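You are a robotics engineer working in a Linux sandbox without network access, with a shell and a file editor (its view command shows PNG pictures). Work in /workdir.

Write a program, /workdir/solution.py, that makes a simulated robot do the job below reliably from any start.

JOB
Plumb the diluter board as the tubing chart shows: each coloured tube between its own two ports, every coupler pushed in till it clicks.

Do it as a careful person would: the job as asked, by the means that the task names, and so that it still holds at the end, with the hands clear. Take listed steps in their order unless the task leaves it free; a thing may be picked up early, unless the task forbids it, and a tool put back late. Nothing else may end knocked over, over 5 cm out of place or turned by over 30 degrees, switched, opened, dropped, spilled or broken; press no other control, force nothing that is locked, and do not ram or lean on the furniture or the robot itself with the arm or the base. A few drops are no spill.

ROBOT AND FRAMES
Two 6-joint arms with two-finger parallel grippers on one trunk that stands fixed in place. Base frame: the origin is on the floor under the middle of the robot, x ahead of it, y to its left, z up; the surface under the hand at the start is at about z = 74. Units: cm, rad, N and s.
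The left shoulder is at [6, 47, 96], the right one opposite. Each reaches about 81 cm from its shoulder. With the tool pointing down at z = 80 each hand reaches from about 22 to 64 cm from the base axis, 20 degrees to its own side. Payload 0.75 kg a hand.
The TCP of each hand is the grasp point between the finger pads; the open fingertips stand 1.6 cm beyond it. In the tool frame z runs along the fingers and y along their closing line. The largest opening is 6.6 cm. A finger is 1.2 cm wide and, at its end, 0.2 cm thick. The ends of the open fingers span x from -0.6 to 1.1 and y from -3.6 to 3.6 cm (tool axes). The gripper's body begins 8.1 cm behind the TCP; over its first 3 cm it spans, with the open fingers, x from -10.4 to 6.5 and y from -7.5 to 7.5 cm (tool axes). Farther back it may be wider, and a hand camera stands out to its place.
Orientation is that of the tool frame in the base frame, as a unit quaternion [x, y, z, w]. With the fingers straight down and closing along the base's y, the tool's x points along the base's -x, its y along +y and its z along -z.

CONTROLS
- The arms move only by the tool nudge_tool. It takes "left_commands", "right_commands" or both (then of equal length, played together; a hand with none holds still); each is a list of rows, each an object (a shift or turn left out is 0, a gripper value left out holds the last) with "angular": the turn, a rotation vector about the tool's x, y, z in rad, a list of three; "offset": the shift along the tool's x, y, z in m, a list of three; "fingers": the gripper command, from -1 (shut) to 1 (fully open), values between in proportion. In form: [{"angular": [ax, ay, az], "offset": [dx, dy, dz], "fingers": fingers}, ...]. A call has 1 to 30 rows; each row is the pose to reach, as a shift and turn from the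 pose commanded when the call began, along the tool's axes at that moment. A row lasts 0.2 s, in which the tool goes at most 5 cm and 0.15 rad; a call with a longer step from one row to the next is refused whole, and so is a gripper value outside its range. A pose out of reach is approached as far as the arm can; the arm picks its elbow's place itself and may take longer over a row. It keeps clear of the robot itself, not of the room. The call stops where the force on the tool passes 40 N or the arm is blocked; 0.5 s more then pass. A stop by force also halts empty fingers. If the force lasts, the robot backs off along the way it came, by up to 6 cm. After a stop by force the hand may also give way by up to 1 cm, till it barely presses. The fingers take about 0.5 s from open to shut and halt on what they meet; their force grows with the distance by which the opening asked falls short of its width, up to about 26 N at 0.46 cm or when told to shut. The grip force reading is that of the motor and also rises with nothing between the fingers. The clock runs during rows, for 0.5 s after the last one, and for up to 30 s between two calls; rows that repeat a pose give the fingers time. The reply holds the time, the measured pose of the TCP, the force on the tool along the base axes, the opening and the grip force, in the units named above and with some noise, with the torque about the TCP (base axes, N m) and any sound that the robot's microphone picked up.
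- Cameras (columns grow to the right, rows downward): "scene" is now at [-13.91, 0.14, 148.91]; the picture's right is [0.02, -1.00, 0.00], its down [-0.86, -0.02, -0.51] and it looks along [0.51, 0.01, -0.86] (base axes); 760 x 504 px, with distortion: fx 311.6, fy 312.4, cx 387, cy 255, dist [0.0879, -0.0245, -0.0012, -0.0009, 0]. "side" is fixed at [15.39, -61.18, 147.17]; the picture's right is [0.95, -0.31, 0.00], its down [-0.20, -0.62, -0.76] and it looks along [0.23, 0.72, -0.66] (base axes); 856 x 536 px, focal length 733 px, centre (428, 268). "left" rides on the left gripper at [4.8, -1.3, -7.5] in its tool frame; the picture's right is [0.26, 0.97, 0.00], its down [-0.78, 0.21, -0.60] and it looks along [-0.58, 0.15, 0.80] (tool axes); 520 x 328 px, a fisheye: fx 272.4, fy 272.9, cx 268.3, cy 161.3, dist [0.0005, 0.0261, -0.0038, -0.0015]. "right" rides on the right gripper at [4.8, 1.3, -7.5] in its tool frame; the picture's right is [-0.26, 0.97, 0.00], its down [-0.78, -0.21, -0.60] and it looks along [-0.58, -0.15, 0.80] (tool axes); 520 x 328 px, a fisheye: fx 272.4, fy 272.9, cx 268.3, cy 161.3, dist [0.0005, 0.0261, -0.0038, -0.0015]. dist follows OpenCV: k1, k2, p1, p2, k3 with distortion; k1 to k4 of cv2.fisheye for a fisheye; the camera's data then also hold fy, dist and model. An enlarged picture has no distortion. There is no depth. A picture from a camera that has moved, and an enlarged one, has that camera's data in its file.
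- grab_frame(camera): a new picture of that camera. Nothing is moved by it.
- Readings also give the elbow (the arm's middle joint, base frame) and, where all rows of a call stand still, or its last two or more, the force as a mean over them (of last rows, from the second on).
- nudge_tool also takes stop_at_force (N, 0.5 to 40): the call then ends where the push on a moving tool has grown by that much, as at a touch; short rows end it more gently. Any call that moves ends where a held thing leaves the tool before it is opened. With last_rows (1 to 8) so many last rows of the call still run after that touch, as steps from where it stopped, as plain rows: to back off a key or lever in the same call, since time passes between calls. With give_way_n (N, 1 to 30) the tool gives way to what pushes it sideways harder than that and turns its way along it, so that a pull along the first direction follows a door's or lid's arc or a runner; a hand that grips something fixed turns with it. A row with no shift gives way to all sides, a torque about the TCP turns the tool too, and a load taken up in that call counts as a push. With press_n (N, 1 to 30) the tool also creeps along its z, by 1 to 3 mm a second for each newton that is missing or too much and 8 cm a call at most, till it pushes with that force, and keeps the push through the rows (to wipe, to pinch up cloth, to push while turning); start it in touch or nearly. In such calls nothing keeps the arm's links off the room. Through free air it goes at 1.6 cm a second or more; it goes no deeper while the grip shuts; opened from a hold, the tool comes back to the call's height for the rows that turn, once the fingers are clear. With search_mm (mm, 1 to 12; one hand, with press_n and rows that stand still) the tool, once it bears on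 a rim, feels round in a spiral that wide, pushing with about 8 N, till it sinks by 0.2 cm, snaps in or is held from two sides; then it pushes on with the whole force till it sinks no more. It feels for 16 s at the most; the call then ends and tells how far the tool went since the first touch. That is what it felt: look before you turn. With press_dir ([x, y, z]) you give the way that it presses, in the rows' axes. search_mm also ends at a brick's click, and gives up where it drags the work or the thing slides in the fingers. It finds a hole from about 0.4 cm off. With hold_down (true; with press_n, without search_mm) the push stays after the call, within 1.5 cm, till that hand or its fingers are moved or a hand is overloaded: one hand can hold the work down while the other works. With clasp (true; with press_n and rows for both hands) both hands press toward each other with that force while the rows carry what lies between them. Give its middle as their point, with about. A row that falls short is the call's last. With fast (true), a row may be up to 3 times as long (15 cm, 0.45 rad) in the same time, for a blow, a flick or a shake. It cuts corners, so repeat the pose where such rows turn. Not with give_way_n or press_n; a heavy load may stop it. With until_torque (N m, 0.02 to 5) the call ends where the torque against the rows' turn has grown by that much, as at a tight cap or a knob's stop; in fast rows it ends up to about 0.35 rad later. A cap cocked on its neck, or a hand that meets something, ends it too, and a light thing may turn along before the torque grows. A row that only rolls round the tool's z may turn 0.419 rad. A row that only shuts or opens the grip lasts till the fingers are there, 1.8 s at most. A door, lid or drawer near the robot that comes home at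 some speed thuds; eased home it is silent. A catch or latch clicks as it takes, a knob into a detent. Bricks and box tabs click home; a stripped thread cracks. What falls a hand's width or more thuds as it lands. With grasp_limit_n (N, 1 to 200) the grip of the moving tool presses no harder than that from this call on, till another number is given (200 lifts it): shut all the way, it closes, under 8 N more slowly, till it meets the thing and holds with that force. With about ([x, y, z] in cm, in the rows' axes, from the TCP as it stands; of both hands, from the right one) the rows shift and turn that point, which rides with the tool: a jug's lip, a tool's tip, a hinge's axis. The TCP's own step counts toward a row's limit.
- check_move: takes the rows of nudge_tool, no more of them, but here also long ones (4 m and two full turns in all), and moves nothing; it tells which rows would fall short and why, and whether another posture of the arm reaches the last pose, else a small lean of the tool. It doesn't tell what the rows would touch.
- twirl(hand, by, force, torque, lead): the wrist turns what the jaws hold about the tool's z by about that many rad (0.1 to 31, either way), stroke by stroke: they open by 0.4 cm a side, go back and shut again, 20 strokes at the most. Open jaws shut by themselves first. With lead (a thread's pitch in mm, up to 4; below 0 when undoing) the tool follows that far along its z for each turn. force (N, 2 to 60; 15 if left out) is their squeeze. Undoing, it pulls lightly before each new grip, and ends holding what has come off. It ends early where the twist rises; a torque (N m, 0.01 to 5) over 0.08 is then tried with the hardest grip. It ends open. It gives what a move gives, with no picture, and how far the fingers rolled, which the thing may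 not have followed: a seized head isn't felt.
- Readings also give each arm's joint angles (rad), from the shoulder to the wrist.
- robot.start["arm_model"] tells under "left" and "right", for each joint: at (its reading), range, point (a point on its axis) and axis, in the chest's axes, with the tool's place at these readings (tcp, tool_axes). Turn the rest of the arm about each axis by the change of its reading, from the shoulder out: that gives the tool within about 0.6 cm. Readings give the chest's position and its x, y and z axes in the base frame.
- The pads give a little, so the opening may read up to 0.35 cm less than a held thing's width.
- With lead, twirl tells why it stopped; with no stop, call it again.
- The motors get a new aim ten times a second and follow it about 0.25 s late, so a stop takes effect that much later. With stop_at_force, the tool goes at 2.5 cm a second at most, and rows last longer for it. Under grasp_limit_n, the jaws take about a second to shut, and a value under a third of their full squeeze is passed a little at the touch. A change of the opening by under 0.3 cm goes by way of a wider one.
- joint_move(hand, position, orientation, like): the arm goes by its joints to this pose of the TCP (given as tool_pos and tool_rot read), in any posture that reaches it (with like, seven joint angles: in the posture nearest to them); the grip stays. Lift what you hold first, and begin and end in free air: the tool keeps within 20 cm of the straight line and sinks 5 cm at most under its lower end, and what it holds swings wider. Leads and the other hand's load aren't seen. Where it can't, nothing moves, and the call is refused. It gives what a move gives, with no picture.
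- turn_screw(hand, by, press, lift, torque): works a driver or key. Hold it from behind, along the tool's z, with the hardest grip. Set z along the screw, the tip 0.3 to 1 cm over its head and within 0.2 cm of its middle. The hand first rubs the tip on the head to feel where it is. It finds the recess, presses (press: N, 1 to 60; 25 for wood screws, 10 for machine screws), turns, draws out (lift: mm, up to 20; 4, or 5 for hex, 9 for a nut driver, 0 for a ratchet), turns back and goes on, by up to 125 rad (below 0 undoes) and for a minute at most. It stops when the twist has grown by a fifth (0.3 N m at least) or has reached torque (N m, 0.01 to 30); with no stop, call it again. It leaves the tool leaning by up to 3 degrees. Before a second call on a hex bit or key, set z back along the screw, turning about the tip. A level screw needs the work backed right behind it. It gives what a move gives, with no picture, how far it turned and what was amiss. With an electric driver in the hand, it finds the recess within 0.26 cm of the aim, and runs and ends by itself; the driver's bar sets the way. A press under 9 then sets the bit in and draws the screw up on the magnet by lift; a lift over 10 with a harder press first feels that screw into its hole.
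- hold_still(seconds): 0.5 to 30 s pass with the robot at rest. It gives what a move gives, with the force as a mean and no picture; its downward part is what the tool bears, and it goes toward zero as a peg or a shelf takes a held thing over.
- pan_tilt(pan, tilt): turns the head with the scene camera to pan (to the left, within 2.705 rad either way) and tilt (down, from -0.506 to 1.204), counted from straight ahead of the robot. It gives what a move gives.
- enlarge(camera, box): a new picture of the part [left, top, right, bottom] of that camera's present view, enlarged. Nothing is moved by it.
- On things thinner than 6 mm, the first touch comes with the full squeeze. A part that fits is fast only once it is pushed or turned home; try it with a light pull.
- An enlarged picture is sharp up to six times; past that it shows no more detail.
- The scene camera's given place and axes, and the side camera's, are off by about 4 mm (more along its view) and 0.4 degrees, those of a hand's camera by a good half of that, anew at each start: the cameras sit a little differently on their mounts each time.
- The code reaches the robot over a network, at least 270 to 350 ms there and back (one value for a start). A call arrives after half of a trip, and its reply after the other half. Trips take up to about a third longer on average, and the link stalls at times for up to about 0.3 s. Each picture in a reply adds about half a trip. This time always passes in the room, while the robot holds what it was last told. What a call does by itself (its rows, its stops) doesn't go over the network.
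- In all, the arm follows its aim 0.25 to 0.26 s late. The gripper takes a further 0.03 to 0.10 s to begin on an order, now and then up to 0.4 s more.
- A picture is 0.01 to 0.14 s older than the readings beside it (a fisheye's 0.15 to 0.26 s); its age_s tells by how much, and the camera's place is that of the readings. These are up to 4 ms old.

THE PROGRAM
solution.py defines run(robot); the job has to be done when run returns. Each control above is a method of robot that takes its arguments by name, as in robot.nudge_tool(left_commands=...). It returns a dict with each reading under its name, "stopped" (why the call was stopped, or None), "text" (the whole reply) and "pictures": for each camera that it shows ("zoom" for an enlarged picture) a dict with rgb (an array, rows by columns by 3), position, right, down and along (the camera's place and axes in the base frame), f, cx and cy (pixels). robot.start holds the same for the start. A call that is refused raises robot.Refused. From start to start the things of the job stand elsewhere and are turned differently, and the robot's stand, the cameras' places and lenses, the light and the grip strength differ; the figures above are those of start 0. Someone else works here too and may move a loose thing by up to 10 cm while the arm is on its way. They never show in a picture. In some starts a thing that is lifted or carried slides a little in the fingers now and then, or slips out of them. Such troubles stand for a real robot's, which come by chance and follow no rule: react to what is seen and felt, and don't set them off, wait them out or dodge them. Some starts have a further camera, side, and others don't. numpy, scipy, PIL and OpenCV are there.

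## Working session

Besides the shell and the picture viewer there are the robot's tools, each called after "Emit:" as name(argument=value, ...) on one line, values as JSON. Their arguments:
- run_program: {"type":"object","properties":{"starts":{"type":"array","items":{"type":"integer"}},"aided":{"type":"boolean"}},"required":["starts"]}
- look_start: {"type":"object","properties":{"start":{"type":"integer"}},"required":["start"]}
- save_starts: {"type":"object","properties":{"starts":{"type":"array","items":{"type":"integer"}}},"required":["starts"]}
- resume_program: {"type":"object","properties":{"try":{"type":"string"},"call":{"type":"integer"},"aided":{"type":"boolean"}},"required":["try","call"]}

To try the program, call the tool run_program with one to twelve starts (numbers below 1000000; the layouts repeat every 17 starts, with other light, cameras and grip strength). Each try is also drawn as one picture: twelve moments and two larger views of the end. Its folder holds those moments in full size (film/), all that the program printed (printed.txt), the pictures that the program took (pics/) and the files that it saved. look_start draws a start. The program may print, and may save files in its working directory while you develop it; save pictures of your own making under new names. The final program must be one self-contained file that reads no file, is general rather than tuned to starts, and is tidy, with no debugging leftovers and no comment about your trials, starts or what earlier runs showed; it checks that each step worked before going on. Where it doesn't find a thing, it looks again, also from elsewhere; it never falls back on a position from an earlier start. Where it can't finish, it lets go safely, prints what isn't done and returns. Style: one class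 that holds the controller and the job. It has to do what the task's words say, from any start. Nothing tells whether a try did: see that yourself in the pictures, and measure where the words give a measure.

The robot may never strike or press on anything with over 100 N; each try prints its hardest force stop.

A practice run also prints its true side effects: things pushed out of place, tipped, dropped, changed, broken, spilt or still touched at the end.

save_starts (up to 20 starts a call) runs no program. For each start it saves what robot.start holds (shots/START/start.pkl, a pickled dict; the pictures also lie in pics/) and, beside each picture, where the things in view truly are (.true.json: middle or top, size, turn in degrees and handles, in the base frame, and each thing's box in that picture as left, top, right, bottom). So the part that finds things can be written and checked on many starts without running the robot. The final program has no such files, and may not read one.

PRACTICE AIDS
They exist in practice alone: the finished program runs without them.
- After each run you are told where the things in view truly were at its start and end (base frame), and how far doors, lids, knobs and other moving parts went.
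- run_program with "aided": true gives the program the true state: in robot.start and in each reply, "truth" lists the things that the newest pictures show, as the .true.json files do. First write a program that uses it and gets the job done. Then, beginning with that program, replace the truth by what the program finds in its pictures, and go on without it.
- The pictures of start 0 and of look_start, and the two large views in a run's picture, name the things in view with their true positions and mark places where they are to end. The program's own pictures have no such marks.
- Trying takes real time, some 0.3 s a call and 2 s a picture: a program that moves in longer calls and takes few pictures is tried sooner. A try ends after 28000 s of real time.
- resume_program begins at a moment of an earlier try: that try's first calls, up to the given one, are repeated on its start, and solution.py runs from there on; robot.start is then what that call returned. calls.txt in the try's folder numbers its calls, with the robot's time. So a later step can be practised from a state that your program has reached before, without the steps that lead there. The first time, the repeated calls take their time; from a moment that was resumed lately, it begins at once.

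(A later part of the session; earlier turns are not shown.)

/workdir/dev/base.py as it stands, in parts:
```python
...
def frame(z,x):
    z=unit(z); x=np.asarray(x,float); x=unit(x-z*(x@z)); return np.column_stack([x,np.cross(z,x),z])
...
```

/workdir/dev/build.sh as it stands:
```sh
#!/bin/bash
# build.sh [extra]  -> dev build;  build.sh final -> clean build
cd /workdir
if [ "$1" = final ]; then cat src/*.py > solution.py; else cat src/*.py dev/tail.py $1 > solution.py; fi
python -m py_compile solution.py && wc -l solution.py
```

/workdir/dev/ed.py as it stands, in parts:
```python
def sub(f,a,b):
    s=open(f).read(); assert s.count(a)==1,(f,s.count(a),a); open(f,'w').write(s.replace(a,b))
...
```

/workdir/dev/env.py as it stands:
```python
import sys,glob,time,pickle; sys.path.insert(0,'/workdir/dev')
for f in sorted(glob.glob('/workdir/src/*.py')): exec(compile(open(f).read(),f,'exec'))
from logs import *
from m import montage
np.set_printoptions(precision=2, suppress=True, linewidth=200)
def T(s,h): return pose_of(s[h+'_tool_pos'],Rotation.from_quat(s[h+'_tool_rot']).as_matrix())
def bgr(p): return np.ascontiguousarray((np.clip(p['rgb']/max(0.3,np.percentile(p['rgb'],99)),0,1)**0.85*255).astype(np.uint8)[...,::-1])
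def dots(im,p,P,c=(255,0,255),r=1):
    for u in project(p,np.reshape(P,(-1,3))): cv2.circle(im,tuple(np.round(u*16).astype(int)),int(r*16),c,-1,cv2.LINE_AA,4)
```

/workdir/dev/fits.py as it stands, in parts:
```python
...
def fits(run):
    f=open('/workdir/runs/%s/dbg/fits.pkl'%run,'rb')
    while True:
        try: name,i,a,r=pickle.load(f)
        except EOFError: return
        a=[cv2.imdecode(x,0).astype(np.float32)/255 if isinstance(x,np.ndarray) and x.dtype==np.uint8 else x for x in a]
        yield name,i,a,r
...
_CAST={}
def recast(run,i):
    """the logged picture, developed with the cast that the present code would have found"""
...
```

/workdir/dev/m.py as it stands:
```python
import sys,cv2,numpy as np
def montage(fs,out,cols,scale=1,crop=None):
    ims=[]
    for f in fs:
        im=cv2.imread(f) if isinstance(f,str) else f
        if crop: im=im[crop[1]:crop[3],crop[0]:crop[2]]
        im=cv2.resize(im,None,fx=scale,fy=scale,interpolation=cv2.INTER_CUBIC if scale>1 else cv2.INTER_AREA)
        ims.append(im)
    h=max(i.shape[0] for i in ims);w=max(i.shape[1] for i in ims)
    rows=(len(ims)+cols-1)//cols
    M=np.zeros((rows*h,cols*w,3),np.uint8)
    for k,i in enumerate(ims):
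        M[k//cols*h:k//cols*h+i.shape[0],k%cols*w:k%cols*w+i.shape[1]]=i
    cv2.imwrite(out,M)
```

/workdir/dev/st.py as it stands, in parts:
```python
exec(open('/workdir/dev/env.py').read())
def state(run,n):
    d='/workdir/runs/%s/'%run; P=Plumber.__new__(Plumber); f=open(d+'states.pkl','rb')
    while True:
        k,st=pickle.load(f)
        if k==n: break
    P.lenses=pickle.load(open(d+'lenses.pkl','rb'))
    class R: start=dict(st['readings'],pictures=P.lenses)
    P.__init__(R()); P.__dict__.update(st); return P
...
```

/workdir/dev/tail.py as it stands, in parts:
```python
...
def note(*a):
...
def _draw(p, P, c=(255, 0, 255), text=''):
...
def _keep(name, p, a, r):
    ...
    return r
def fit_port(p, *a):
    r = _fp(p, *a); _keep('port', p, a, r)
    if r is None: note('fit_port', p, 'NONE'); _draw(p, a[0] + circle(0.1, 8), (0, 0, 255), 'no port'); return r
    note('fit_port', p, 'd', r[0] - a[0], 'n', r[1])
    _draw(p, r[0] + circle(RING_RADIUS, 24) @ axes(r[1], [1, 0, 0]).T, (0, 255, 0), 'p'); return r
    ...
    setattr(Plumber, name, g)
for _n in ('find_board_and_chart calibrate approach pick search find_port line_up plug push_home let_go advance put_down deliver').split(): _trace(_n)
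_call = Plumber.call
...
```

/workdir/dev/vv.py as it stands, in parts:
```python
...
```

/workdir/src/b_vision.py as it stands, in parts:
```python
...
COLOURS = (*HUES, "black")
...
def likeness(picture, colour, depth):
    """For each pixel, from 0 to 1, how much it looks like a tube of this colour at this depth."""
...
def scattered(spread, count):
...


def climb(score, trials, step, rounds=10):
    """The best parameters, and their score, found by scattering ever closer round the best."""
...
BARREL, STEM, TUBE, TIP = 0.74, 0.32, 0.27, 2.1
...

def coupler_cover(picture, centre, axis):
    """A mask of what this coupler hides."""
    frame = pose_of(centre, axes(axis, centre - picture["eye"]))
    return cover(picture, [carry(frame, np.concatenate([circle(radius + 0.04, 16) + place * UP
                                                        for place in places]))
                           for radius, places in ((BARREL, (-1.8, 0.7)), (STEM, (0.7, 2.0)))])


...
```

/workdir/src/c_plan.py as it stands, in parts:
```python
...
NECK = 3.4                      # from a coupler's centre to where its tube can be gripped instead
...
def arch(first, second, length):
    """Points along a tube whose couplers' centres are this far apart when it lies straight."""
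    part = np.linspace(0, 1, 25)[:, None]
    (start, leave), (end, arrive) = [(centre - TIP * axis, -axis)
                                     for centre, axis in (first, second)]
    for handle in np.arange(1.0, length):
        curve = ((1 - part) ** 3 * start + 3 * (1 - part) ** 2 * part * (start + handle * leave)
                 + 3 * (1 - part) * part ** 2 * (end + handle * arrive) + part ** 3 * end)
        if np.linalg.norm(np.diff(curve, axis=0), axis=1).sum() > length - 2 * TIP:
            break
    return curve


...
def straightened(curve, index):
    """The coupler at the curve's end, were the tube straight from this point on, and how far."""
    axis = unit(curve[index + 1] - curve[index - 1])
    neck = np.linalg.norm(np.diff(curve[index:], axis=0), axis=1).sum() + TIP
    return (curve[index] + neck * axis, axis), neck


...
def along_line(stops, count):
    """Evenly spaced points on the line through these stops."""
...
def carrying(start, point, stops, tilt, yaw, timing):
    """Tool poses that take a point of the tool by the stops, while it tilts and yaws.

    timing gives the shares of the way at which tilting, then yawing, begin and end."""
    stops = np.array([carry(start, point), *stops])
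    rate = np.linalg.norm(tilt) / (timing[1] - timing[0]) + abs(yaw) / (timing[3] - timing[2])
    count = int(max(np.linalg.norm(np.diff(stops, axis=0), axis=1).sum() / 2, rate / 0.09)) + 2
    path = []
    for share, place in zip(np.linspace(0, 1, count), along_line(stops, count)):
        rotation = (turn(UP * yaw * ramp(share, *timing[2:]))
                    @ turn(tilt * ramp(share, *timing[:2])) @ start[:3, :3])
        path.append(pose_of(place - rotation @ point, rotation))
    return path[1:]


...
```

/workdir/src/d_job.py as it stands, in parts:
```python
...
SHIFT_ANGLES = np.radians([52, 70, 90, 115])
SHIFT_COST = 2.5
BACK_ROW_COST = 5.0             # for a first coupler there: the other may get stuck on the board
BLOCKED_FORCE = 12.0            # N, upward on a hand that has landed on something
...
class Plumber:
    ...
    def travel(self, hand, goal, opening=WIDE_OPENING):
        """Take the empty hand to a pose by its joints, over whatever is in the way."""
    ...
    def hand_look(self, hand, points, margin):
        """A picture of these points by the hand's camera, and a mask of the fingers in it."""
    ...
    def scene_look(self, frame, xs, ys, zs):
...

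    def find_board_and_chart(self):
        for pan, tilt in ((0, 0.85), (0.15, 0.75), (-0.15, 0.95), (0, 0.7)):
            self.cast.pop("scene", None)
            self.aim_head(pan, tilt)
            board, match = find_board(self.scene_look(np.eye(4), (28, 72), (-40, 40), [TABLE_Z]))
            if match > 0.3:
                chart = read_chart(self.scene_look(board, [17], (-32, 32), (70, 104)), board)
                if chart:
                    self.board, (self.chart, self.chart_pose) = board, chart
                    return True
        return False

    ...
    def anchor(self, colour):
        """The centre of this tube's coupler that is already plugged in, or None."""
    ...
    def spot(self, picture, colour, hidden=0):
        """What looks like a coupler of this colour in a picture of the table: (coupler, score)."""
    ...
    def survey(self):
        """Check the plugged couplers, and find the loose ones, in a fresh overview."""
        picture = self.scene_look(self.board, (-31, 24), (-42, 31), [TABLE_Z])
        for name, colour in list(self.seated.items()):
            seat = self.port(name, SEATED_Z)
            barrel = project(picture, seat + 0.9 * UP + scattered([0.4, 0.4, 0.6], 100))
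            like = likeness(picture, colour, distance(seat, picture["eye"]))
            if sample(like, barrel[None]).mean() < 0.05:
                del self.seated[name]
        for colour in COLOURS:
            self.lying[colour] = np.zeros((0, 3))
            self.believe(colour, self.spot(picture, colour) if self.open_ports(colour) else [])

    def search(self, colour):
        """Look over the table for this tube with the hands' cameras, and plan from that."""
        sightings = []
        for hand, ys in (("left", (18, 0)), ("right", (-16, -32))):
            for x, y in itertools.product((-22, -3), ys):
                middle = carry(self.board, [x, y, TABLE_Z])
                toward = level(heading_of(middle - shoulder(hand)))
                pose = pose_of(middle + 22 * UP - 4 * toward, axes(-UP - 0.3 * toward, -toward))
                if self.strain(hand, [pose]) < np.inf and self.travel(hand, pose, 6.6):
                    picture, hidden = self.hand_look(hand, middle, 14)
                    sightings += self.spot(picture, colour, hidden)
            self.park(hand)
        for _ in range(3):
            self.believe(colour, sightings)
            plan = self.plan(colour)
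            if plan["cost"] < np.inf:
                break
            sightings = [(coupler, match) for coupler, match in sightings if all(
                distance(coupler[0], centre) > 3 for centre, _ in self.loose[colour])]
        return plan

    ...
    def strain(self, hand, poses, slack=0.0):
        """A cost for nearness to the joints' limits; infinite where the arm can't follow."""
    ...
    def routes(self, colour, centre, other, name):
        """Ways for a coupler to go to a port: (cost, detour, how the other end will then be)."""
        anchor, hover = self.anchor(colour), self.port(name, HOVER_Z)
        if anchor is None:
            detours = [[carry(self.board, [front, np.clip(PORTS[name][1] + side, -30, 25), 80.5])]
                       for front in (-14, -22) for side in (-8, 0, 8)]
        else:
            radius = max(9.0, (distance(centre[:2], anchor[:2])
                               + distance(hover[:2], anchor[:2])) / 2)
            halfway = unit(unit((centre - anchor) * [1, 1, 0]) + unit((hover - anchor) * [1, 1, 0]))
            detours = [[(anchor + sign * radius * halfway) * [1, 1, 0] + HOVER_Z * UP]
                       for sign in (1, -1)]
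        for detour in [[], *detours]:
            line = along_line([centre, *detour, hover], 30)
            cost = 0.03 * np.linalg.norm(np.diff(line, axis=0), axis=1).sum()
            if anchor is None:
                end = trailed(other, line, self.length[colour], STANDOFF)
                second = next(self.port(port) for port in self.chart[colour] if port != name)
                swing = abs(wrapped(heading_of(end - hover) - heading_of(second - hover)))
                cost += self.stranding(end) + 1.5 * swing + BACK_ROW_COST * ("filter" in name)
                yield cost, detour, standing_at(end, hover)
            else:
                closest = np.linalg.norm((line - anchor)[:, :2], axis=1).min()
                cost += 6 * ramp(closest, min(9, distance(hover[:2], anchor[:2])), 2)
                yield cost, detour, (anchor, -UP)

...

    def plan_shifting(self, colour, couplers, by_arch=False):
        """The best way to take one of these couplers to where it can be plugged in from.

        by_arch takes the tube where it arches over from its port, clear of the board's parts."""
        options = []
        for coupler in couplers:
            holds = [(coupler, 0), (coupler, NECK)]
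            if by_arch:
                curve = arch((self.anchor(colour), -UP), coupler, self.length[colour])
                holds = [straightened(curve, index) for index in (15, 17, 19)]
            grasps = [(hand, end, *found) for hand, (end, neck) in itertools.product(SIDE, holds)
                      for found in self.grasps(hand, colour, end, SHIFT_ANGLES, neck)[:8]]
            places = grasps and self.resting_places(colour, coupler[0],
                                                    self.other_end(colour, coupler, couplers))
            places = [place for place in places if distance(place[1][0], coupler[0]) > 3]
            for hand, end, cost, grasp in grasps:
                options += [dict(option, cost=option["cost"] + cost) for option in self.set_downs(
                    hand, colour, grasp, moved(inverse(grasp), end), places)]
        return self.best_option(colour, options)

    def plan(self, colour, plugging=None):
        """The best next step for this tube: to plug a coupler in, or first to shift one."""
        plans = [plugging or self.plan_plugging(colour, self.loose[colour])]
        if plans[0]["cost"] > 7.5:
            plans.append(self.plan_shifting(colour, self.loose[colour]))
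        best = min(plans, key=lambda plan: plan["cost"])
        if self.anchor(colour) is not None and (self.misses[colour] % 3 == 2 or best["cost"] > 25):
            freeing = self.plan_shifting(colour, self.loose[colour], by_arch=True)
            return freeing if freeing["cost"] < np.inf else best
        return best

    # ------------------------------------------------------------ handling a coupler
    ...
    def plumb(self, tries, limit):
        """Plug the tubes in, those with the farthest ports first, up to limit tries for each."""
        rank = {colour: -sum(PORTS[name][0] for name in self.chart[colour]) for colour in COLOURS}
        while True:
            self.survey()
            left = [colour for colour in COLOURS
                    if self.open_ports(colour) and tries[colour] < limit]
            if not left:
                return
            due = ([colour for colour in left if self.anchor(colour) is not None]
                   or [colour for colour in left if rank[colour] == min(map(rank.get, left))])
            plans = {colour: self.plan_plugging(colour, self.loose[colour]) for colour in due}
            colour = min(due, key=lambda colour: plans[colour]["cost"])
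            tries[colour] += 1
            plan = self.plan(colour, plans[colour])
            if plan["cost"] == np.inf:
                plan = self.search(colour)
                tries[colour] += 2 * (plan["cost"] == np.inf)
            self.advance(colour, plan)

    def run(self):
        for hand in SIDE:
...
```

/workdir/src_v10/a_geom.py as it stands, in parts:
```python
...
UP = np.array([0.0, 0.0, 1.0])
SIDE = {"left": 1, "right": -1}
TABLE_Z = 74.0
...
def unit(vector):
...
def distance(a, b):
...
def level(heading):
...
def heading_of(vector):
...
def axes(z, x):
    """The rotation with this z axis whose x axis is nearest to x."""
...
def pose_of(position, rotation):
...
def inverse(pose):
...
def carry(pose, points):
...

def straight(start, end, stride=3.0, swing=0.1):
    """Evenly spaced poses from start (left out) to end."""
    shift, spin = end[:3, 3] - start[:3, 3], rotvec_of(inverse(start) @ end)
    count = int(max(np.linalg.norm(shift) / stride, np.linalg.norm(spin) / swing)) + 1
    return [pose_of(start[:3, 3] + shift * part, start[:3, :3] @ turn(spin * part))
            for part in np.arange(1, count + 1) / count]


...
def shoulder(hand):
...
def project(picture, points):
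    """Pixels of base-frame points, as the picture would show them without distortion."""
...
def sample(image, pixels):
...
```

```bash
cd /workdir; grep -l "heard: pop" runs/*/trace.txt; for f in $(grep -l "heard: pop" runs/*/trace.txt); do echo == $f; grep -B12 -A10 "heard: pop" $f | cut -c1-230; done
```

```text
runs/014_start6/trace.txt
runs/020_start4/trace.txt
== runs/014_start6/trace.txt
 157.4 #79  cmd [  0.   0.   0.   0.   0. -30.] got [  4.02  -3.48   3.17  -1.51  -5.99 -25.36] w [-2.16 -0.48  0.05  0.17  0.02  0.07] None
 159.3 #80  cmd [  0.   0.   0.   0.   0. -60.] got [  3.66  -2.07   1.62  -2.75  -3.73 -44.96] w [-1.33  0.12  1.42  0.06  0.12  0.03] None
 161.3 #81  cmd [0. 0. 0. 0. 0. 0.] got [ 3.61 -2.33  1.63 -0.15 -4.75 -8.06] w [ 0.14 -0.74 -0.02 -0.01 -0.05 -0.04] None
 163.0 #82  cmd [  0.    12.33  -3.03   5.45  -1.7  -10.64] got [ 2.95 -1.    0.64  0.73 -2.81 -7.02] w [-3.36  0.78  4.42  0.2   0.    0.02] None
 164.8 #83  cmd [  0.    24.76  -6.34  10.83  -3.31 -21.11] got [  1.1    2.84   2.46  14.33   0.91 -11.56] w [-9.43  2.78 11.81  0.18  0.1  -0.01] None
 166.7 #84  cmd [  0.    37.3   -9.92  16.13  -4.85 -31.4 ] got [  0.15   7.59  -0.62  20.03   6.67 -16.94] w [-11.75   4.38  16.3    0.19   0.18   0.  ] None
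 168.5 #85  cmd [  0.    49.94 -13.79  21.34  -6.32 -41.5 ] got [ -1.82  12.66  -4.66  24.38  13.93 -19.67] w [-17.18   6.9   23.06   0.14   0.27  -0.07] None
 170.4 #86  cmd [  0.    62.68 -17.93  26.47  -7.71 -51.42] got [ -2.73  17.21  -7.77  29.86  19.76 -24.66] w [-21.5    8.25  27.94   0.07   0.36  -0.07] None
 173.1 #87  cmd [0. 0. 0. 0. 0. 0.] got [ 3.25  6.69 -5.24  8.27  3.68 -2.63] w [ 7.04 -1.79 -1.9  -0.32 -0.03 -0.04] None
 175.1 #88  cmd [  0.   -24.33   5.23 -11.11   3.64  21.79] got [ 5.4  -0.67 -0.81 -2.42 -4.89  4.33] w [ 14.63  -5.2  -11.79  -0.33  -0.24   0.03] None
 177.1 #89  cmd [  0.   -48.2    9.36 -22.47   7.62  44.22] got [  5.04 -13.83   7.14 -17.8  -12.66  20.54] w [ 19.94  -6.66 -19.45  -0.13  -0.3    0.07] None
 179.0 #90  cmd [  0.   -59.96  11.02 -28.24   9.74  55.66] got [  4.76 -16.35   4.92 -25.08 -10.72  31.3 ] w [ 20.77  -7.32 -21.57  -0.08  -0.3    0.08] None
 180.8 #91  !! nudge_tool None heard: pop
 180.8 #91  cmd [  0.   -71.6   12.39 -34.06  11.96  67.25] got [  0.63 -55.42   7.6  -37.95   6.47  66.48] w [ 7.36 -1.77 -7.06  0.09 -0.07  0.18] None
 182.7 #92  cmd [  0.   -83.12  13.5  -39.92  14.26  78.98] got [  0.61 -62.59   9.51 -37.83   7.35  71.52] w [ 6.49 -0.81 -5.27  0.05 -0.06  0.1 ] None
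 184.5 #93  cmd [  0.   -94.51  14.32 -45.83  16.66  90.84] got [ -0.09 -78.45  16.13 -43.51   9.91  81.82] w [ 6.67 -0.63 -4.86  0.08 -0.06  0.16] None
 186.3 #94  cmd [   0.   -105.77   14.88  -51.78   19.16  102.84] got [  0.61 -90.43  18.79 -50.63  10.72  95.33] w [ 5.   -0.65 -4.96  0.06 -0.03  0.17] None
 186.3 #94  END seated {}
== runs/020_start4/trace.txt
1705.7 #650     grip l 0 -> 0.00 25.60
1707.0 #651     grip l 2.70 -> 2.69 0.00
1709.2 #652     drive l 7 to [42.74 13.30 84.70] err [-0.03 0.07 -0.03] dq (0, -1, 4, -1, -1, 6) w 2.69 F (-3, 4, 2) 
1709.2 #653     fit_coupler pic196 red at [43.88 13.29 78.53] d [-0.03 -0.03 0.07] ax [-0.02 -0.03 -1.00] deg 1.11 m 1.00 0.79
1712.2 #654     drive l 7 to [44.01 13.50 82.93] err [0.05 -0.12 0.02] dq (1, 3, -5, 0, 2, -5) w 2.69 F (-4, 4, 3) 
1714.3 #655     drive l 6 to [44.01 13.50 82.93] err [-0.13 0.06 0.09] dq (3, -3, 4, 1, 5, 4) w 2.69 F (-3, 4, 3) 
1714.3 #656     fit_coupler pic197 red at [43.92 13.40 78.55] d [0.04 0.11 0.02] ax [-0.02 -0.05 -1.00] deg 1.27 m 0.98 0.73
1717.1 #657     drive l 6 to [44.05 13.75 82.99] err [-0.06 -0.10 0.03] dq (1, -1, 0, 1, -2, -1) w 2.69 F (-3, 4, 2) 
1717.1 #658     fit_coupler pic198 red at [43.95 13.39 78.60] d [0.03 -0.01 0.04] ax [-0.01 -0.03 -1.00] deg 1.34 m 0.98 0.71
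1719.1 #659     grip l 0 -> 0.37 32.90
1719.1 #659   < pick True (1.6s cpu)
1719.1 #659   > put_down left red [39.11 -3.86 74.74]
1733.6 #660     !! nudge_tool None heard: pop
1737.7 #661     drive l 46 to [29.03 18.65 75.80] err [-0.17 -0.20 -0.09] dq (4, 2, -2, 6, -2, 2) w 0.37 F (-2, 4, 2) 
1737.7 #661   < put_down None (7.5s cpu)
1737.7 #661   > let_go left
1738.9 #662     grip l 2.70 -> 2.67 0.00
1740.8 #663     drive l 5 to [29.77 16.14 79.72] err [-0.22 0.09 -0.42] dq (1, 4, 9, 5, -10, 4) w 2.67 F (1, 0, -3) 
1740.8 #663   < let_go None (0.0s cpu)
1746.9 #664   drive l 26 to [28.00 45.00 102.00] err [0.03 -0.02 0.06] dq (-4, -4, 1, 5, -4, -4) w 4.97 F (6, -1, 1) 
1746.9 #664 < advance None (24.4s cpu)
1746.9 #665   seen red pic199 [28.64 22.12 74.74] [-0.71 0.70 -0.00] true-seen [0.66 -0.42 0.36]
1746.9 #665   seen red pic199 [21.70 18.90 74.74] [-0.99 -0.15 -0.00] true-seen [7.60 2.80 0.36]
```

```bash
cd /workdir; python dev/s.py 033_start68004 414 652 'advance|fit_coupler|approach|grip|STOPPED' | cut -c1-200; cat > dev/c11.py <<'EOF'
exec(open('/workdir/dev/st.py').read())
P=state('033_start68004',165); c=P.loose['green'][0]
pts=np.array([[58.33, -3.24, 85.85],[59.73,  3.56, 83.65]])
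for ax in ([0,0,-1],[-0.4,0.1,-0.9],[-0.69,0.1,-0.67]):
    cur=arch((P.anchor('green'),-UP),(c[0],unit(ax)),P.length['green'])
    print(ax,[np.linalg.norm(along_line(cur,300)-q,axis=1).min() for q in pts],cur[[12,15,17,19]].round(1).tolist())
EOF
python dev/c11.py
```

```text
===== 033_start68004
414.9 #164 < advance None 
414.9 #165 > advance green PLAN 5.2 l a52 2,4>valve in h-20
414.9 #165 > approach green PLAN 5.2 l a52 2,4>valve in h-20
424.1 #168 fit_coupler pic56 green at [51.04 4.75 76.87] d [-1.52 -0.26 -0.32] ax [0.10 0.01 -0.99] deg 9.43 m 0.93 0.57
424.1 #168 < approach (PLAN 5.2 l a52 2,4>valve in h-20, ([51.04 4.75 76.87], [0.10 0.01 -0.99])) 
428.3 #170 fit_coupler pic57 green at [51.85 5.36 76.09] d [0.82 0.60 -0.78] ax [0.10 0.14 -0.99] deg 7.49 m 0.65 0.43
428.3 #171 fit_coupler pic58 green at [51.78 5.36 76.17] d [0.74 0.60 -0.70] ax [0.47 0.19 -0.86] deg 24.65 m 0.77 0.55
432.2 #173 fit_coupler pic59 green at [51.94 5.31 76.84] d [0.15 -0.05 0.67] ax [0.51 0.15 -0.85] deg 3.24 m 0.38 0.32
432.2 #174 fit_coupler pic60 green at [54.12 5.38 76.91] d [2.34 0.02 0.74] ax [0.84 0.12 -0.53] deg 29.47 m 0.54 0.34
434.6 #175 grip l 2.70 -> 3.01 9.00
444.3 #178 < advance None 
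444.3 #179 > advance green PLAN 7.4 l a52 2,4>valve in h-20
444.3 #179 > approach green PLAN 7.4 l a52 2,4>valve in h-20
453.5 #182 fit_coupler pic62 green at [51.10 4.74 76.87] d [-1.46 -0.27 -0.32] ax [0.08 0.03 -1.00] deg 7.82 m 0.93 0.61
453.5 #182 < approach (PLAN 7.4 l a52 2,4>valve in h-20, ([51.10 4.74 76.87], [0.08 0.03 -1.00])) 
457.5 #184 fit_coupler pic63 green at [52.07 5.25 76.21] d [0.96 0.51 -0.66] ax [0.25 0.11 -0.96] deg 11.42 m 0.74 0.46
457.5 #185 fit_coupler pic64 green at [51.59 5.20 76.35] d [0.49 0.46 -0.52] ax [0.32 0.15 -0.94] deg 16.08 m 0.76 0.57
461.2 #187 fit_coupler pic65 green at [51.41 5.53 77.11] d [-0.18 0.33 0.77] ax [0.10 0.33 -0.94] deg 16.24 m 0.20 0.39
461.2 #188 fit_coupler pic66 green at [50.15 4.41 78.57] d [-1.44 -0.79 2.23] ax [0.60 0.35 -0.72] deg 23.54 m 0.35 0.48
463.6 #189 grip l 2.70 -> 2.95 8.10
473.3 #192 < advance None 
473.3 #193 > advance green PLAN 14.7 l a52 2,4>valve in h-20
473.3 #193 > approach green PLAN 14.7 l a52 2,4>valve in h-20
483.1 #196 fit_coupler pic68 green at [51.09 4.76 76.83] d [-1.45 -0.26 -0.36] ax [0.14 0.01 -0.99] deg 11.46 m 0.95 0.62
483.1 #196 < approach (PLAN 14.7 l a52 2,4>valve in h-20, ([51.09 4.76 76.83], [0.14 0.01 -0.99])) 
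487.3 #198 fit_coupler pic69 green at [52.02 5.37 75.97] d [0.93 0.62 -0.87] ax [0.47 0.10 -0.87] deg 21.04 m 0.72 0.45
487.3 #199 fit_coupler pic70 green at [52.04 5.41 75.95] d [0.96 0.65 -0.88] ax [0.46 0.11 -0.88] deg 20.53 m 0.71 0.48
489.8 #200 grip l 2.70 -> 2.73 0.00
499.6 #203 < advance None 
499.6 #204 > advance green PLAN 20.6 l a70 2,4>-13,-6 h-0
499.6 #204 > approach green PLAN 20.6 l a70 2,4>-13,-6 h-0
512.2 #208 fit_coupler pic72 green at [51.72 5.96 76.06] d [-0.89 0.94 -1.14] ax [0.80 -0.28 -0.52] deg 56.25 m 0.34 0.36
512.2 #209 fit_coupler pic73 green at [51.26 6.00 74.85] d [-1.35 0.99 -2.35] ax [-0.17 -0.10 -0.98] deg 15.49 m 0.54 0.40
512.2 #209 < approach None 
524.7 #211 < advance None 
524.7 #212 > advance green PLAN 16.6 r a52 2,4>-13,-6 h-0
524.7 #212 > approach green PLAN 16.6 r a52 2,4>-13,-6 h-0
534.3 #215 fit_coupler pic75 green at [51.21 5.67 77.53] d [-1.35 0.66 0.34] ax [-0.71 -0.04 -0.71] deg 41.82 m 0.57 0.91
552.5 #220 fit_coupler pic76 green at [52.59 4.97 77.44] d [1.38 -0.70 0.86] ax [-0.76 -0.02 -0.65] deg 4.78 m 0.98 0.95
552.5 #220 < approach (PLAN 10.3 l a52 1,4>valve in h-20, ([52.59 4.97 77.44], [-0.76 -0.02 -0.65])) 
556.4 #222 fit_coupler pic77 green at [52.74 4.94 77.19] d [0.15 -0.03 -0.25] ax [-0.75 -0.02 -0.66] deg 1.05 m 0.97 0.77
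558.5 #223 drive l 8 to [53.30 5.18 78.83] err [0.26 -0.48 5.50] dq (2, -110, 46, 3, 8, 1) w 2.73 F (5, -3, 1) STOPPED
559.5 #224 grip l 2.70 -> 2.73 0.10
569.0 #227 < advance None 
569.0 #228 > advance green PLAN 22.0 l a52 2,4>-12,-0 h-20
569.0 #228 > approach green PLAN 22.0 l a52 2,4>-12,-0 h-20
579.0 #231 fit_coupler pic79 green at [50.74 4.88 76.92] d [-1.87 -0.14 -0.28] ax [0.54 -0.25 -0.80] deg 34.91 m 0.68 0.85
596.8 #236 fit_coupler pic80 green at [51.39 5.01 77.36] d [0.65 0.13 0.58] ax [0.49 -0.60 -0.63] deg 22.55 m 0.31 0.29
596.8 #237 fit_coupler pic81 green at [51.75 5.24 76.64] d [1.01 0.36 -0.15] ax [0.27 0.57 -0.78] deg 50.94 m 0.48 0.39
596.8 #237 < approach None 
607.8 #239 < advance None 
607.8 #240 > advance green PLAN 16.6 r a52 2,4>-13,-6 h-0
607.8 #240 > approach green PLAN 16.6 r a52 2,4>-13,-6 h-0
617.3 #243 fit_coupler pic83 green at [52.50 5.72 76.04] d [-0.07 0.70 -1.15] ax [-0.71 -0.05 -0.70] deg 42.48 m 0.49 0.80
617.3 #243 < approach None 
625.0 #244 < advance None 
625.0 #245 > advance green PLAN 21.5 l a52 2,4>-12,-0 h-20
625.0 #245 > approach green PLAN 21.5 l a52 2,4>-12,-0 h-20
635.1 #248 fit_coupler pic85 green at [50.27 4.88 76.57] d [-2.33 -0.14 -0.63] ax [-0.47 -0.07 -0.88] deg 31.93 m 0.62 0.67
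642.9 #250 fit_coupler pic86 green at [52.36 5.26 77.86] d [2.09 0.38 0.91] ax [-0.82 0.02 -0.57] deg 27.41 m 1.00 0.89
642.9 #250 < approach None 
650.1 #251 < advance None 
650.1 #252 > advance black PLAN 7.6 r a90 -28,-21>-19,-25 h-79
650.1 #252 > approach black PLAN 7.6 r a90 -28,-21>-19,-25 h-79
[0, 0, -1] [np.float64(3.4986676486134325), np.float64(7.056576291355089)] [[53.8, 0.1, 89.1], [53.4, 1.9, 88.3], [53.1, 3.0, 87.1], [52.8, 3.9, 85.4]]
[-0.4, 0.1, -0.9] [np.float64(3.1084316938732655), np.float64(4.366991513732248)] [[56.2, -0.5, 89.3], [56.3, 1.2, 88.3], [56.1, 2.2, 87.0], [55.7, 3.2, 85.3]]
[-0.69, 0.1, -0.67] [np.float64(2.546217271208236), np.float64(1.928300188322557)] [[58.1, -0.5, 88.1], [58.5, 1.2, 86.8], [58.4, 2.2, 85.4], [57.8, 3.2, 83.8]]
```

```bash
cd /workdir; cat dev/ed.py; cat > /tmp/e.py <<'EOF'
exec(open('/workdir/dev/ed.py').read())
sub(G,'''def straight(start, end''','''def run_of(curves):
    """The lengths of lines through these points."""
    return np.linalg.norm(np.diff(curves, axis=-2), axis=-1).sum(axis=-1)


def straight(start, end''')
sub(C,"np.linalg.norm(np.diff(curve, axis=0), axis=1).sum() > length","run_of(curve) > length")
sub(C,"neck = np.linalg.norm(np.diff(curve[index:], axis=0), axis=1).sum() + TIP","neck = run_of(curve[index:]) + TIP")
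sub(C,"max(np.linalg.norm(np.diff(stops, axis=0), axis=1).sum() / 2, rate","max(run_of(stops) / 2, rate")
sub(J,"0.03 * np.linalg.norm(np.diff(line, axis=0), axis=1).sum()","0.03 * run_of(line)")
sub(V,'''def coupler_cover(''','''def fit_arch(pictures, colour, curve):
    """This guess at a tube's course, bent so as to lie on the tube in all of these pictures."""
    share = np.linspace(0, np.pi, len(curve))
    modes = np.column_stack([np.sin(share), 0.5 * np.sin(share) * np.sin(2 * share)])
    views = []
    for picture in pictures:
        depth = distance(curve.mean(axis=0), picture["eye"])
        bare = np.uint8(likeness(picture, colour, depth) < 0.3)
        views.append((picture, cv2.distanceTransform(bare, cv2.DIST_L2, 3) * depth / picture["f"]))

    def bent(trials):
        return curve + modes @ trials.reshape(-1, 2, 3)

    def score(trials):
        curves = bent(trials)
        astray = sum(np.tanh(sample(gaps, project(picture, curves))) for picture, gaps in views)
        return (-astray.mean(axis=1) - 0.01 * (run_of(curves) - run_of(curve)) ** 2
                - 0.001 * (trials ** 2).sum(axis=1))

    return bent(climb(score, scattered([8, 8, 8, 3, 3, 3], 20000), np.ones(6), 12)[0])[0]


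def coupler_cover(''')
sub(J,'''    def search(self, colour):
        """Look over the table for this tube with the hands' cameras, and plan from that."""
        sightings = []
        for hand, ys in (("left", (18, 0)), ("right", (-16, -32))):
            for x, y in itertools.product((-22, -3), ys):
                middle = carry(self.board, [x, y, TABLE_Z])
                toward = level(heading_of(middle - shoulder(hand)))
                pose = pose_of(middle + 22 * UP - 4 * toward, axes(-UP - 0.3 * toward, -toward))
                if self.strain(hand, [pose]) < np.inf and self.travel(hand, pose, 6.6):
                    picture, hidden = self.hand_look(hand, middle, 14)
                    sightings += self.spot(picture, colour, hidden)
''','''    def fly_over(self, hand, x, y):
        """Set the hand's camera high over this place in the board's frame. True if it is there."""
        middle = carry(self.board, [x, y, TABLE_Z])
        toward = level(heading_of(middle - shoulder(hand)))
        pose = pose_of(middle + 22 * UP - 4 * toward, axes(-UP - 0.3 * toward, -toward))
        return self.strain(hand, [pose]) < np.inf and self.travel(hand, pose, 6.6)

    def find_arch(self, colour):
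        """The course of a tube from its port to its loose end, seen from afar and from above."""
        curve = arch((self.anchor(colour), -UP), self.loose[colour][0], self.length[colour])
        pictures = [self.overview()]
        x, y, _ = carry(inverse(self.board), curve.mean(axis=0))
        hand = "left" if y > -3 else "right"
        if self.fly_over(hand, min(x, -3), y):
            pictures.append(self.hand_look(hand, curve, 7)[0])
        return fit_arch(pictures, colour, curve)

    def search(self, colour):
        """Look over the table for this tube with the hands' cameras, and plan from that."""
        sightings = []
        for hand, ys in (("left", (18, 0)), ("right", (-16, -32))):
            for x, y in itertools.product((-22, -3), ys):
                if self.fly_over(hand, x, y):
                    picture, hidden = self.hand_look(hand, carry(self.board, [x, y, TABLE_Z]), 14)
                    sightings += self.spot(picture, colour, hidden)
''')
sub(J,'''        picture = self.scene_look(self.board, (-31, 24), (-42, 31), [TABLE_Z])
''','''        picture = self.overview()
''')
sub(J,'''    def find_board_and_chart(self):''','''    def overview(self):
        return self.scene_look(self.board, (-31, 24), (-42, 31), [TABLE_Z])

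    def find_board_and_chart(self):''')
sub(J,'''    def plan_shifting(self, colour, couplers, by_arch=False):
        """The best way to take one of these couplers to where it can be plugged in from.

        by_arch takes the tube where it arches over from its port, clear of the board's parts."""
        options = []
        for coupler in couplers:
            holds = [(coupler, 0), (coupler, NECK)]
            if by_arch:
                curve = arch((self.anchor(colour), -UP), coupler, self.length[colour])
                holds = [straightened(curve, index) for index in (15, 17, 19)]
''','''    def plan_shifting(self, colour, curve=None):
        """The best way to take a loose coupler to where it can be plugged in from.

        Given the tube's course, the fingers take its arch, which is clear of the board's parts."""
        couplers, options = self.loose[colour], []
        for coupler in couplers:
            holds = ([(coupler, 0), (coupler, NECK)] if curve is None
                     else [straightened(curve, index) for index in (13, 15, 17, 19)])
''')
sub(J,'''            plans.append(self.plan_shifting(colour, self.loose[colour]))
        best = min(plans, key=lambda plan: plan["cost"])
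        if self.anchor(colour) is not None and (self.misses[colour] % 3 == 2 or best["cost"] > 25):
            freeing = self.plan_shifting(colour, self.loose[colour], by_arch=True)
            return freeing if freeing["cost"] < np.inf else best
        return best
''','''            plans.append(self.plan_shifting(colour))
        return min(plans, key=lambda plan: plan["cost"])
''')
sub(J,'''            plan = self.plan(colour, plans[colour])
            if plan["cost"] == np.inf:
''','''            plan = self.plan(colour, plans[colour])
            stuck = self.misses[colour] % 3 == 2 or plan["cost"] > STUCK_COST
            if stuck and self.loose[colour] and self.anchor(colour) is not None:
                freeing = self.plan_shifting(colour, self.find_arch(colour))
                plan = freeing if freeing["cost"] < np.inf else plan
            if plan["cost"] == np.inf:
''')
sub(J,"SHIFT_COST = 2.5\n","SHIFT_COST, STUCK_COST = 2.5, 25.0\n")
T_='/workdir/dev/tail.py'
s=open(T_).read()
s=s.replace("def fit_port(p, *a):","""_fa = fit_arch
def fit_arch(ps, colour, curve):
    r = _fa(ps, colour, curve); note('fit_arch', ps, 'apex', curve[12], '->', r[12], r[15], r[18])
    for p in ps: _draw(p, curve, (255, 0, 0)); _draw(p, r, text='arch')
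    _keep('arch', ps[0], ([p['id'] for p in ps], colour, curve), r)
    return r
def fit_port(p, *a):""",1).replace("approach pick search","find_arch approach pick search")
open(T_,'w').write(s)
EOF
python /tmp/e.py; cat > dev/r33.py <<'EOF'
RESUME=('033_start68004',164)
def DEV_RUN(P):
    for h in SIDE: P.cast.pop(h,None)
    P.cast.update(CASTS); P.misses['green']=2
    tries=dict.fromkeys(COLOURS,99); tries['green']=0
    P.plumb(tries,5)
EOF
cat > /tmp/c.py <<'EOF'
exec(open('/workdir/dev/fits.py').read())
recast('033_start68004',55); import dev.fits if False else None
EOF
python - <<'EOF'
exec(open('/workdir/dev/fits.py').read())
recast('033_start68004',55); print(_CAST)
open('/workdir/dev/r33.py','a').write('CASTS={%s}\n'%','.join('%r:np.array(%r)'%(k,[float(x) for x in v]) for k,v in _CAST['033_start68004'].items()))
EOF
dev/build.sh dev/r33.py; cat dev/r33.py; sed -n 160,170p runs/033_start68004/calls.txt | cut -c1-150
```

```text
def sub(f,a,b):
    s=open(f).read(); assert s.count(a)==1,(f,s.count(a),a); open(f,'w').write(s.replace(a,b))
G,V,C,J=['/workdir/src/%s.py'%n for n in('a_geom','b_vision','c_plan','d_job')]
{'033_start68004': {'scene': array([0.99, 1.02, 0.99], dtype=float32), 'left': array([0.97, 1.02, 1.  ], dtype=float32), 'right': array([1.  , 1.03, 0.98], dtype=float32)}}
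1997 solution.py
RESUME=('033_start68004',164)
def DEV_RUN(P):
    for h in SIDE: P.cast.pop(h,None)
    P.cast.update(CASTS); P.misses['green']=2
    tries=dict.fromkeys(COLOURS,99); tries['green']=0
    P.plumb(tries,5)
CASTS={'scene':np.array([0.9938387870788574, 1.0161988735198975, 0.9891541004180908]),'left':np.array([0.9747061729431152, 1.0201549530029297, 1.0048987865447998]),'right':np.array([0.9960216879844666, 1.0256410837173462, 0.977893590927124])}
160 403.7 s nudge_tool
161 405.0 s nudge_tool
162 406.6 s nudge_tool
163 413.4 s nudge_tool
164 414.9 s nudge_tool
165 415.2 s enlarge
166 417.7 s joint_move
167 424.1 s nudge_tool
168 424.4 s enlarge
169 428.3 s nudge_tool
170 428.6 s enlarge
```

Emit:
resume_program(try="033_start68004", call=164, aided=true)

```text
start 68004: the program ran to its end; ended at 622 s after 83 calls; force stops 0; side effects: none; picture: runs/034_start68004/film.png
truly, at the start (base frame, cm): black tube middle [23.4, -1.1, 74.3]; black coupler middle [23.7, 17.9, 74.7], turned -1.0 degrees; black coupler middle [22.8, -20.1, 74.7], turned -1.0 degrees; blue tube middle [29.0, -3.5, 74.3]; blue coupler middle [27.3, 11.4, 74.7], turned 6.0 degrees; blue coupler middle [30.4, -18.4, 74.7], turned 6.0 degrees; green tube middle [30.2, 5.9, 74.4]; green coupler middle [28.1, 19.2, 74.7], turned 9.0 degrees; green coupler middle [32.1, -7.5, 74.7], turned 9.0 degrees; red tube middle [36.5, -5.4, 74.4]; red coupler middle [35.4, 7.1, 74.7], turned 5.0 degrees; red coupler middle [37.5, -17.8, 74.7], turned 5.0 degrees; yellow tube middle [40.1, 8.3, 74.4]; yellow coupler middle [41.4, 20.7, 74.7], turned -7.0 degrees; yellow coupler middle [38.6, -4.1, 74.7], turned -7.0 degrees
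truly, at the end (base frame, cm): black tube middle [23.4, -1.1, 74.3]; black coupler middle [23.7, 17.9, 74.7], turned -1.0 degrees; black coupler middle [22.8, -20.1, 74.7], turned -1.0 degrees; blue tube middle [55.9, 12.6, 82.5]; blue coupler middle [54.2, 20.0, 78.7], turned -58.0 degrees; blue coupler middle [55.8, 7.0, 78.7], turned -177.0 degrees; green tube middle [51.8, -3.3, 85.8]; green coupler middle [46.6, -3.0, 78.7], turned 51.0 degrees; green coupler middle [55.8, -5.0, 78.7], turned -168.0 degrees; red tube middle [36.5, -5.4, 74.4]; red coupler middle [35.4, 7.1, 74.7], turned 5.0 degrees; red coupler middle [37.5, -17.8, 74.7], turned 5.0 degrees; yellow tube middle [40.2, 8.3, 74.4]; yellow coupler middle [41.4, 20.7, 74.7], turned -5.0 degrees; yellow coupler middle [38.6, -4.1, 74.7], turned -8.0 degrees; thumb nut middle [41.7, -52.8, 82.8], turned -90.0 degrees
t=621 calls=247 pics=29
```

```bash
cd /workdir; python dev/s.py 034_start68004 0 2000 'advance|fit_|approach|grip|STOPPED|arch|put_down|plug|seen green|!!' | cut -c1-200; python dev/vv.py 4 480 034_start68004:1-16
```

```text
===== 034_start68004
414.9 #165 seen green pic1 [52.55 5.02 77.19] [-0.05 0.04 -1.00] true-seen [0.45 -0.12 -0.39]
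414.9 #165 > find_arch green
414.9 #166 fit_arch (pic2) apex [54.15 -0.16 89.11] -> [56.81 -0.35 88.42] [56.74 1.87 88.20] [55.81 3.52 86.44]
414.9 #166 < find_arch arr(25, 3) 
414.9 #166 > advance green PLAN 19.7 l neck9 a70 1,5>-12,-0 h-20
414.9 #166 > approach green PLAN 19.7 l neck9 a70 1,5>-12,-0 h-20
425.7 #169 fit_tube pic3 green at [58.03 4.23 83.53] d [2.71 0.32 -1.98] ax [-0.49 0.20 -0.85]
425.7 #169 < approach (PLAN 19.7 l neck9 a70 1,5>-12,-0 h-20, ([53.61 6.00 75.94], [-0.49 0.20 -0.85])) 
431.6 #172 fit_tube pic4 green at [58.33 4.55 83.42] d [0.30 0.31 -0.11] ax [-0.48 0.24 -0.85]
438.4 #176 fit_tube pic5 green NONE
440.1 #177 grip l 2.70 -> 2.75 0.40
447.8 #179 < advance None 
447.8 #180 seen green pic6 [52.61 5.02 77.19] [0.06 0.04 -1.00] true-seen [0.39 -0.12 -0.39]
447.8 #180 > advance green PLAN 20.7 l neck3 a70 2,4>-13,-6 h-0
447.8 #180 > approach green PLAN 20.7 l neck3 a70 2,4>-13,-6 h-0
460.6 #184 fit_coupler pic7 green at [52.30 5.83 75.65] d [-0.30 0.81 -1.55] ax [0.80 -0.24 -0.55] deg 54.39 m 0.48 0.58
482.4 #188 fit_coupler pic8 green at [50.76 4.19 75.53] d [-1.84 -0.83 -0.72] ax [0.80 0.36 -0.48] deg 35.33 m 0.23 0.36
482.4 #189 fit_coupler pic9 green at [51.41 3.30 73.96] d [-1.20 -1.72 -2.30] ax [0.06 -0.71 -0.70] deg 53.08 m 0.40 0.38
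482.4 #189 < approach None 
496.1 #191 < advance None 
496.1 #192 seen green pic10 [52.57 5.02 77.19] [-0.06 0.04 -1.00] true-seen [0.43 -0.12 -0.39]
496.1 #192 > advance green PLAN 16.6 r neck3 a52 2,4>-13,-6 h-0
496.1 #192 > approach green PLAN 16.6 r neck3 a52 2,4>-13,-6 h-0
506.1 #195 fit_coupler pic11 green at [51.01 5.65 77.57] d [-1.56 0.64 0.38] ax [-0.76 -0.05 -0.65] deg 46.33 m 0.88 0.98
506.1 #195 < approach None 
513.7 #196 < advance None 
513.7 #197 seen green pic12 [52.60 5.02 77.19] [0.05 0.05 -1.00] true-seen [0.40 -0.12 -0.39]
513.7 #197 > find_arch green
513.7 #198 fit_arch (pic13) apex [53.56 -0.16 89.11] -> [56.70 -0.16 88.52] [56.55 2.03 88.21] [55.51 3.64 86.43]
513.7 #198 < find_arch arr(25, 3) 
513.7 #198 > advance green PLAN 20.1 l neck9 a90 0,5>-12,-0 h-20
513.7 #198 > approach green PLAN 20.1 l neck9 a90 0,5>-12,-0 h-20
525.2 #201 fit_tube pic14 green at [58.26 2.61 83.86] d [3.26 -1.40 -1.65] ax [-0.31 0.64 -0.70]
525.2 #201 < approach (PLAN 20.1 l neck9 a90 0,5>-12,-0 h-20, ([55.46 8.28 77.60], [-0.31 0.64 -0.70])) 
529.2 #203 fit_tube pic15 green at [58.38 3.10 84.18] d [0.12 0.48 0.32] ax [-0.35 0.58 -0.74]
532.0 #205 fit_tube pic16 green at [58.45 3.17 84.23] d [0.07 0.07 0.05] ax [-0.34 0.60 -0.73]
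533.8 #206 grip l 0 -> 0.34 32.70
533.8 #206 > put_down left green [67.24 -15.61 77.60]
539.4 #207 < put_down None 
540.8 #208 grip l 2.70 -> 2.75 0.10
549.3 #210 < advance None 
549.3 #211 seen green pic17 [55.49 11.45 76.82] [0.25 0.52 -0.82] true-seen [0.41 0.05 0.08]
549.3 #211 > advance green PLAN 7.9 l a52 5,10>valve in h-20
549.3 #211 > approach green PLAN 7.9 l a52 5,10>valve in h-20
559.8 #214 fit_coupler pic18 green at [53.14 11.53 76.52] d [-2.36 0.09 -0.31] ax [0.12 0.65 -0.75] deg 11.18 m 0.77 1.00
565.8 #216 fit_coupler pic19 green at [53.87 11.06 76.74] d [0.73 -0.47 0.07] ax [0.14 0.64 -0.76] deg 1.28 m 0.82 1.00
565.8 #216 < approach (PLAN 4.2 l a52 3,10>valve in h-20, ([53.87 11.06 76.74], [0.14 0.64 -0.76])) 
570.1 #218 fit_coupler pic20 green at [53.89 11.35 76.84] d [0.02 0.29 0.10] ax [0.14 0.64 -0.76] deg 0.20 m 0.72 0.98
573.0 #220 fit_coupler pic21 green at [53.91 11.45 76.85] d [0.02 0.10 0.01] ax [0.14 0.62 -0.77] deg 1.14 m 0.80 0.86
581.7 #225 fit_coupler pic22 green at [53.58 11.45 76.86] d [-0.32 -0.00 0.01] ax [0.10 0.62 -0.77] deg 2.42 m 0.82 0.96
584.5 #227 fit_coupler pic23 green at [53.25 11.31 76.94] d [-0.34 -0.14 0.08] ax [0.05 0.62 -0.78] deg 3.06 m 0.86 0.88
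586.6 #228 grip l 0 -> 1.33 32.90
590.9 #229 > plug left green valve in
590.9 #230 fit_coupler pic24 green at [44.04 -2.17 82.81] d [-0.04 0.01 -0.12] ax [-0.05 -0.01 -1.00] deg 2.32 m 0.57 0.91
590.9 #230 fit_port pic24 NONE
593.0 #232 fit_coupler pic25 green at [42.57 -1.60 82.63] d [-0.00 -0.00 -0.00] ax [-0.05 -0.01 -1.00] deg 0.26 m 0.55 1.00
593.0 #232 fit_port pic25 d [-2.14 -0.02 -0.33] n [0.04 0.01 1.00]
596.0 #234 fit_coupler pic26 green at [44.01 -2.83 81.44] d [0.00 0.01 0.00] ax [-0.03 -0.01 -1.00] deg 0.25 m 0.64 0.81
596.0 #234 fit_port pic26 d [0.17 0.11 0.06] n [0.04 0.01 1.00]
602.9 #238 fit_coupler pic27 green at [44.05 -2.63 80.51] d [0.01 0.00 -0.00] ax [-0.04 0.00 -1.00] deg 0.37 m 0.64 0.86
602.9 #238 fit_port pic27 d [0.01 0.03 -0.03] n [0.04 0.00 1.00]
606.1 #240 fit_coupler pic28 green at [44.11 -2.59 79.46] d [-0.05 0.01 0.02] ax [-0.05 0.01 -1.00] deg 1.05 m 0.64 0.80
606.1 #240 fit_port pic28 d [0.01 0.05 -0.04] n [0.04 0.00 1.00]
609.3 #241 !! None heard: snap
610.5 #242 < plug True 
611.7 #243 grip l 2.70 -> 2.77 0.10
621.3 #246 < advance None 
```

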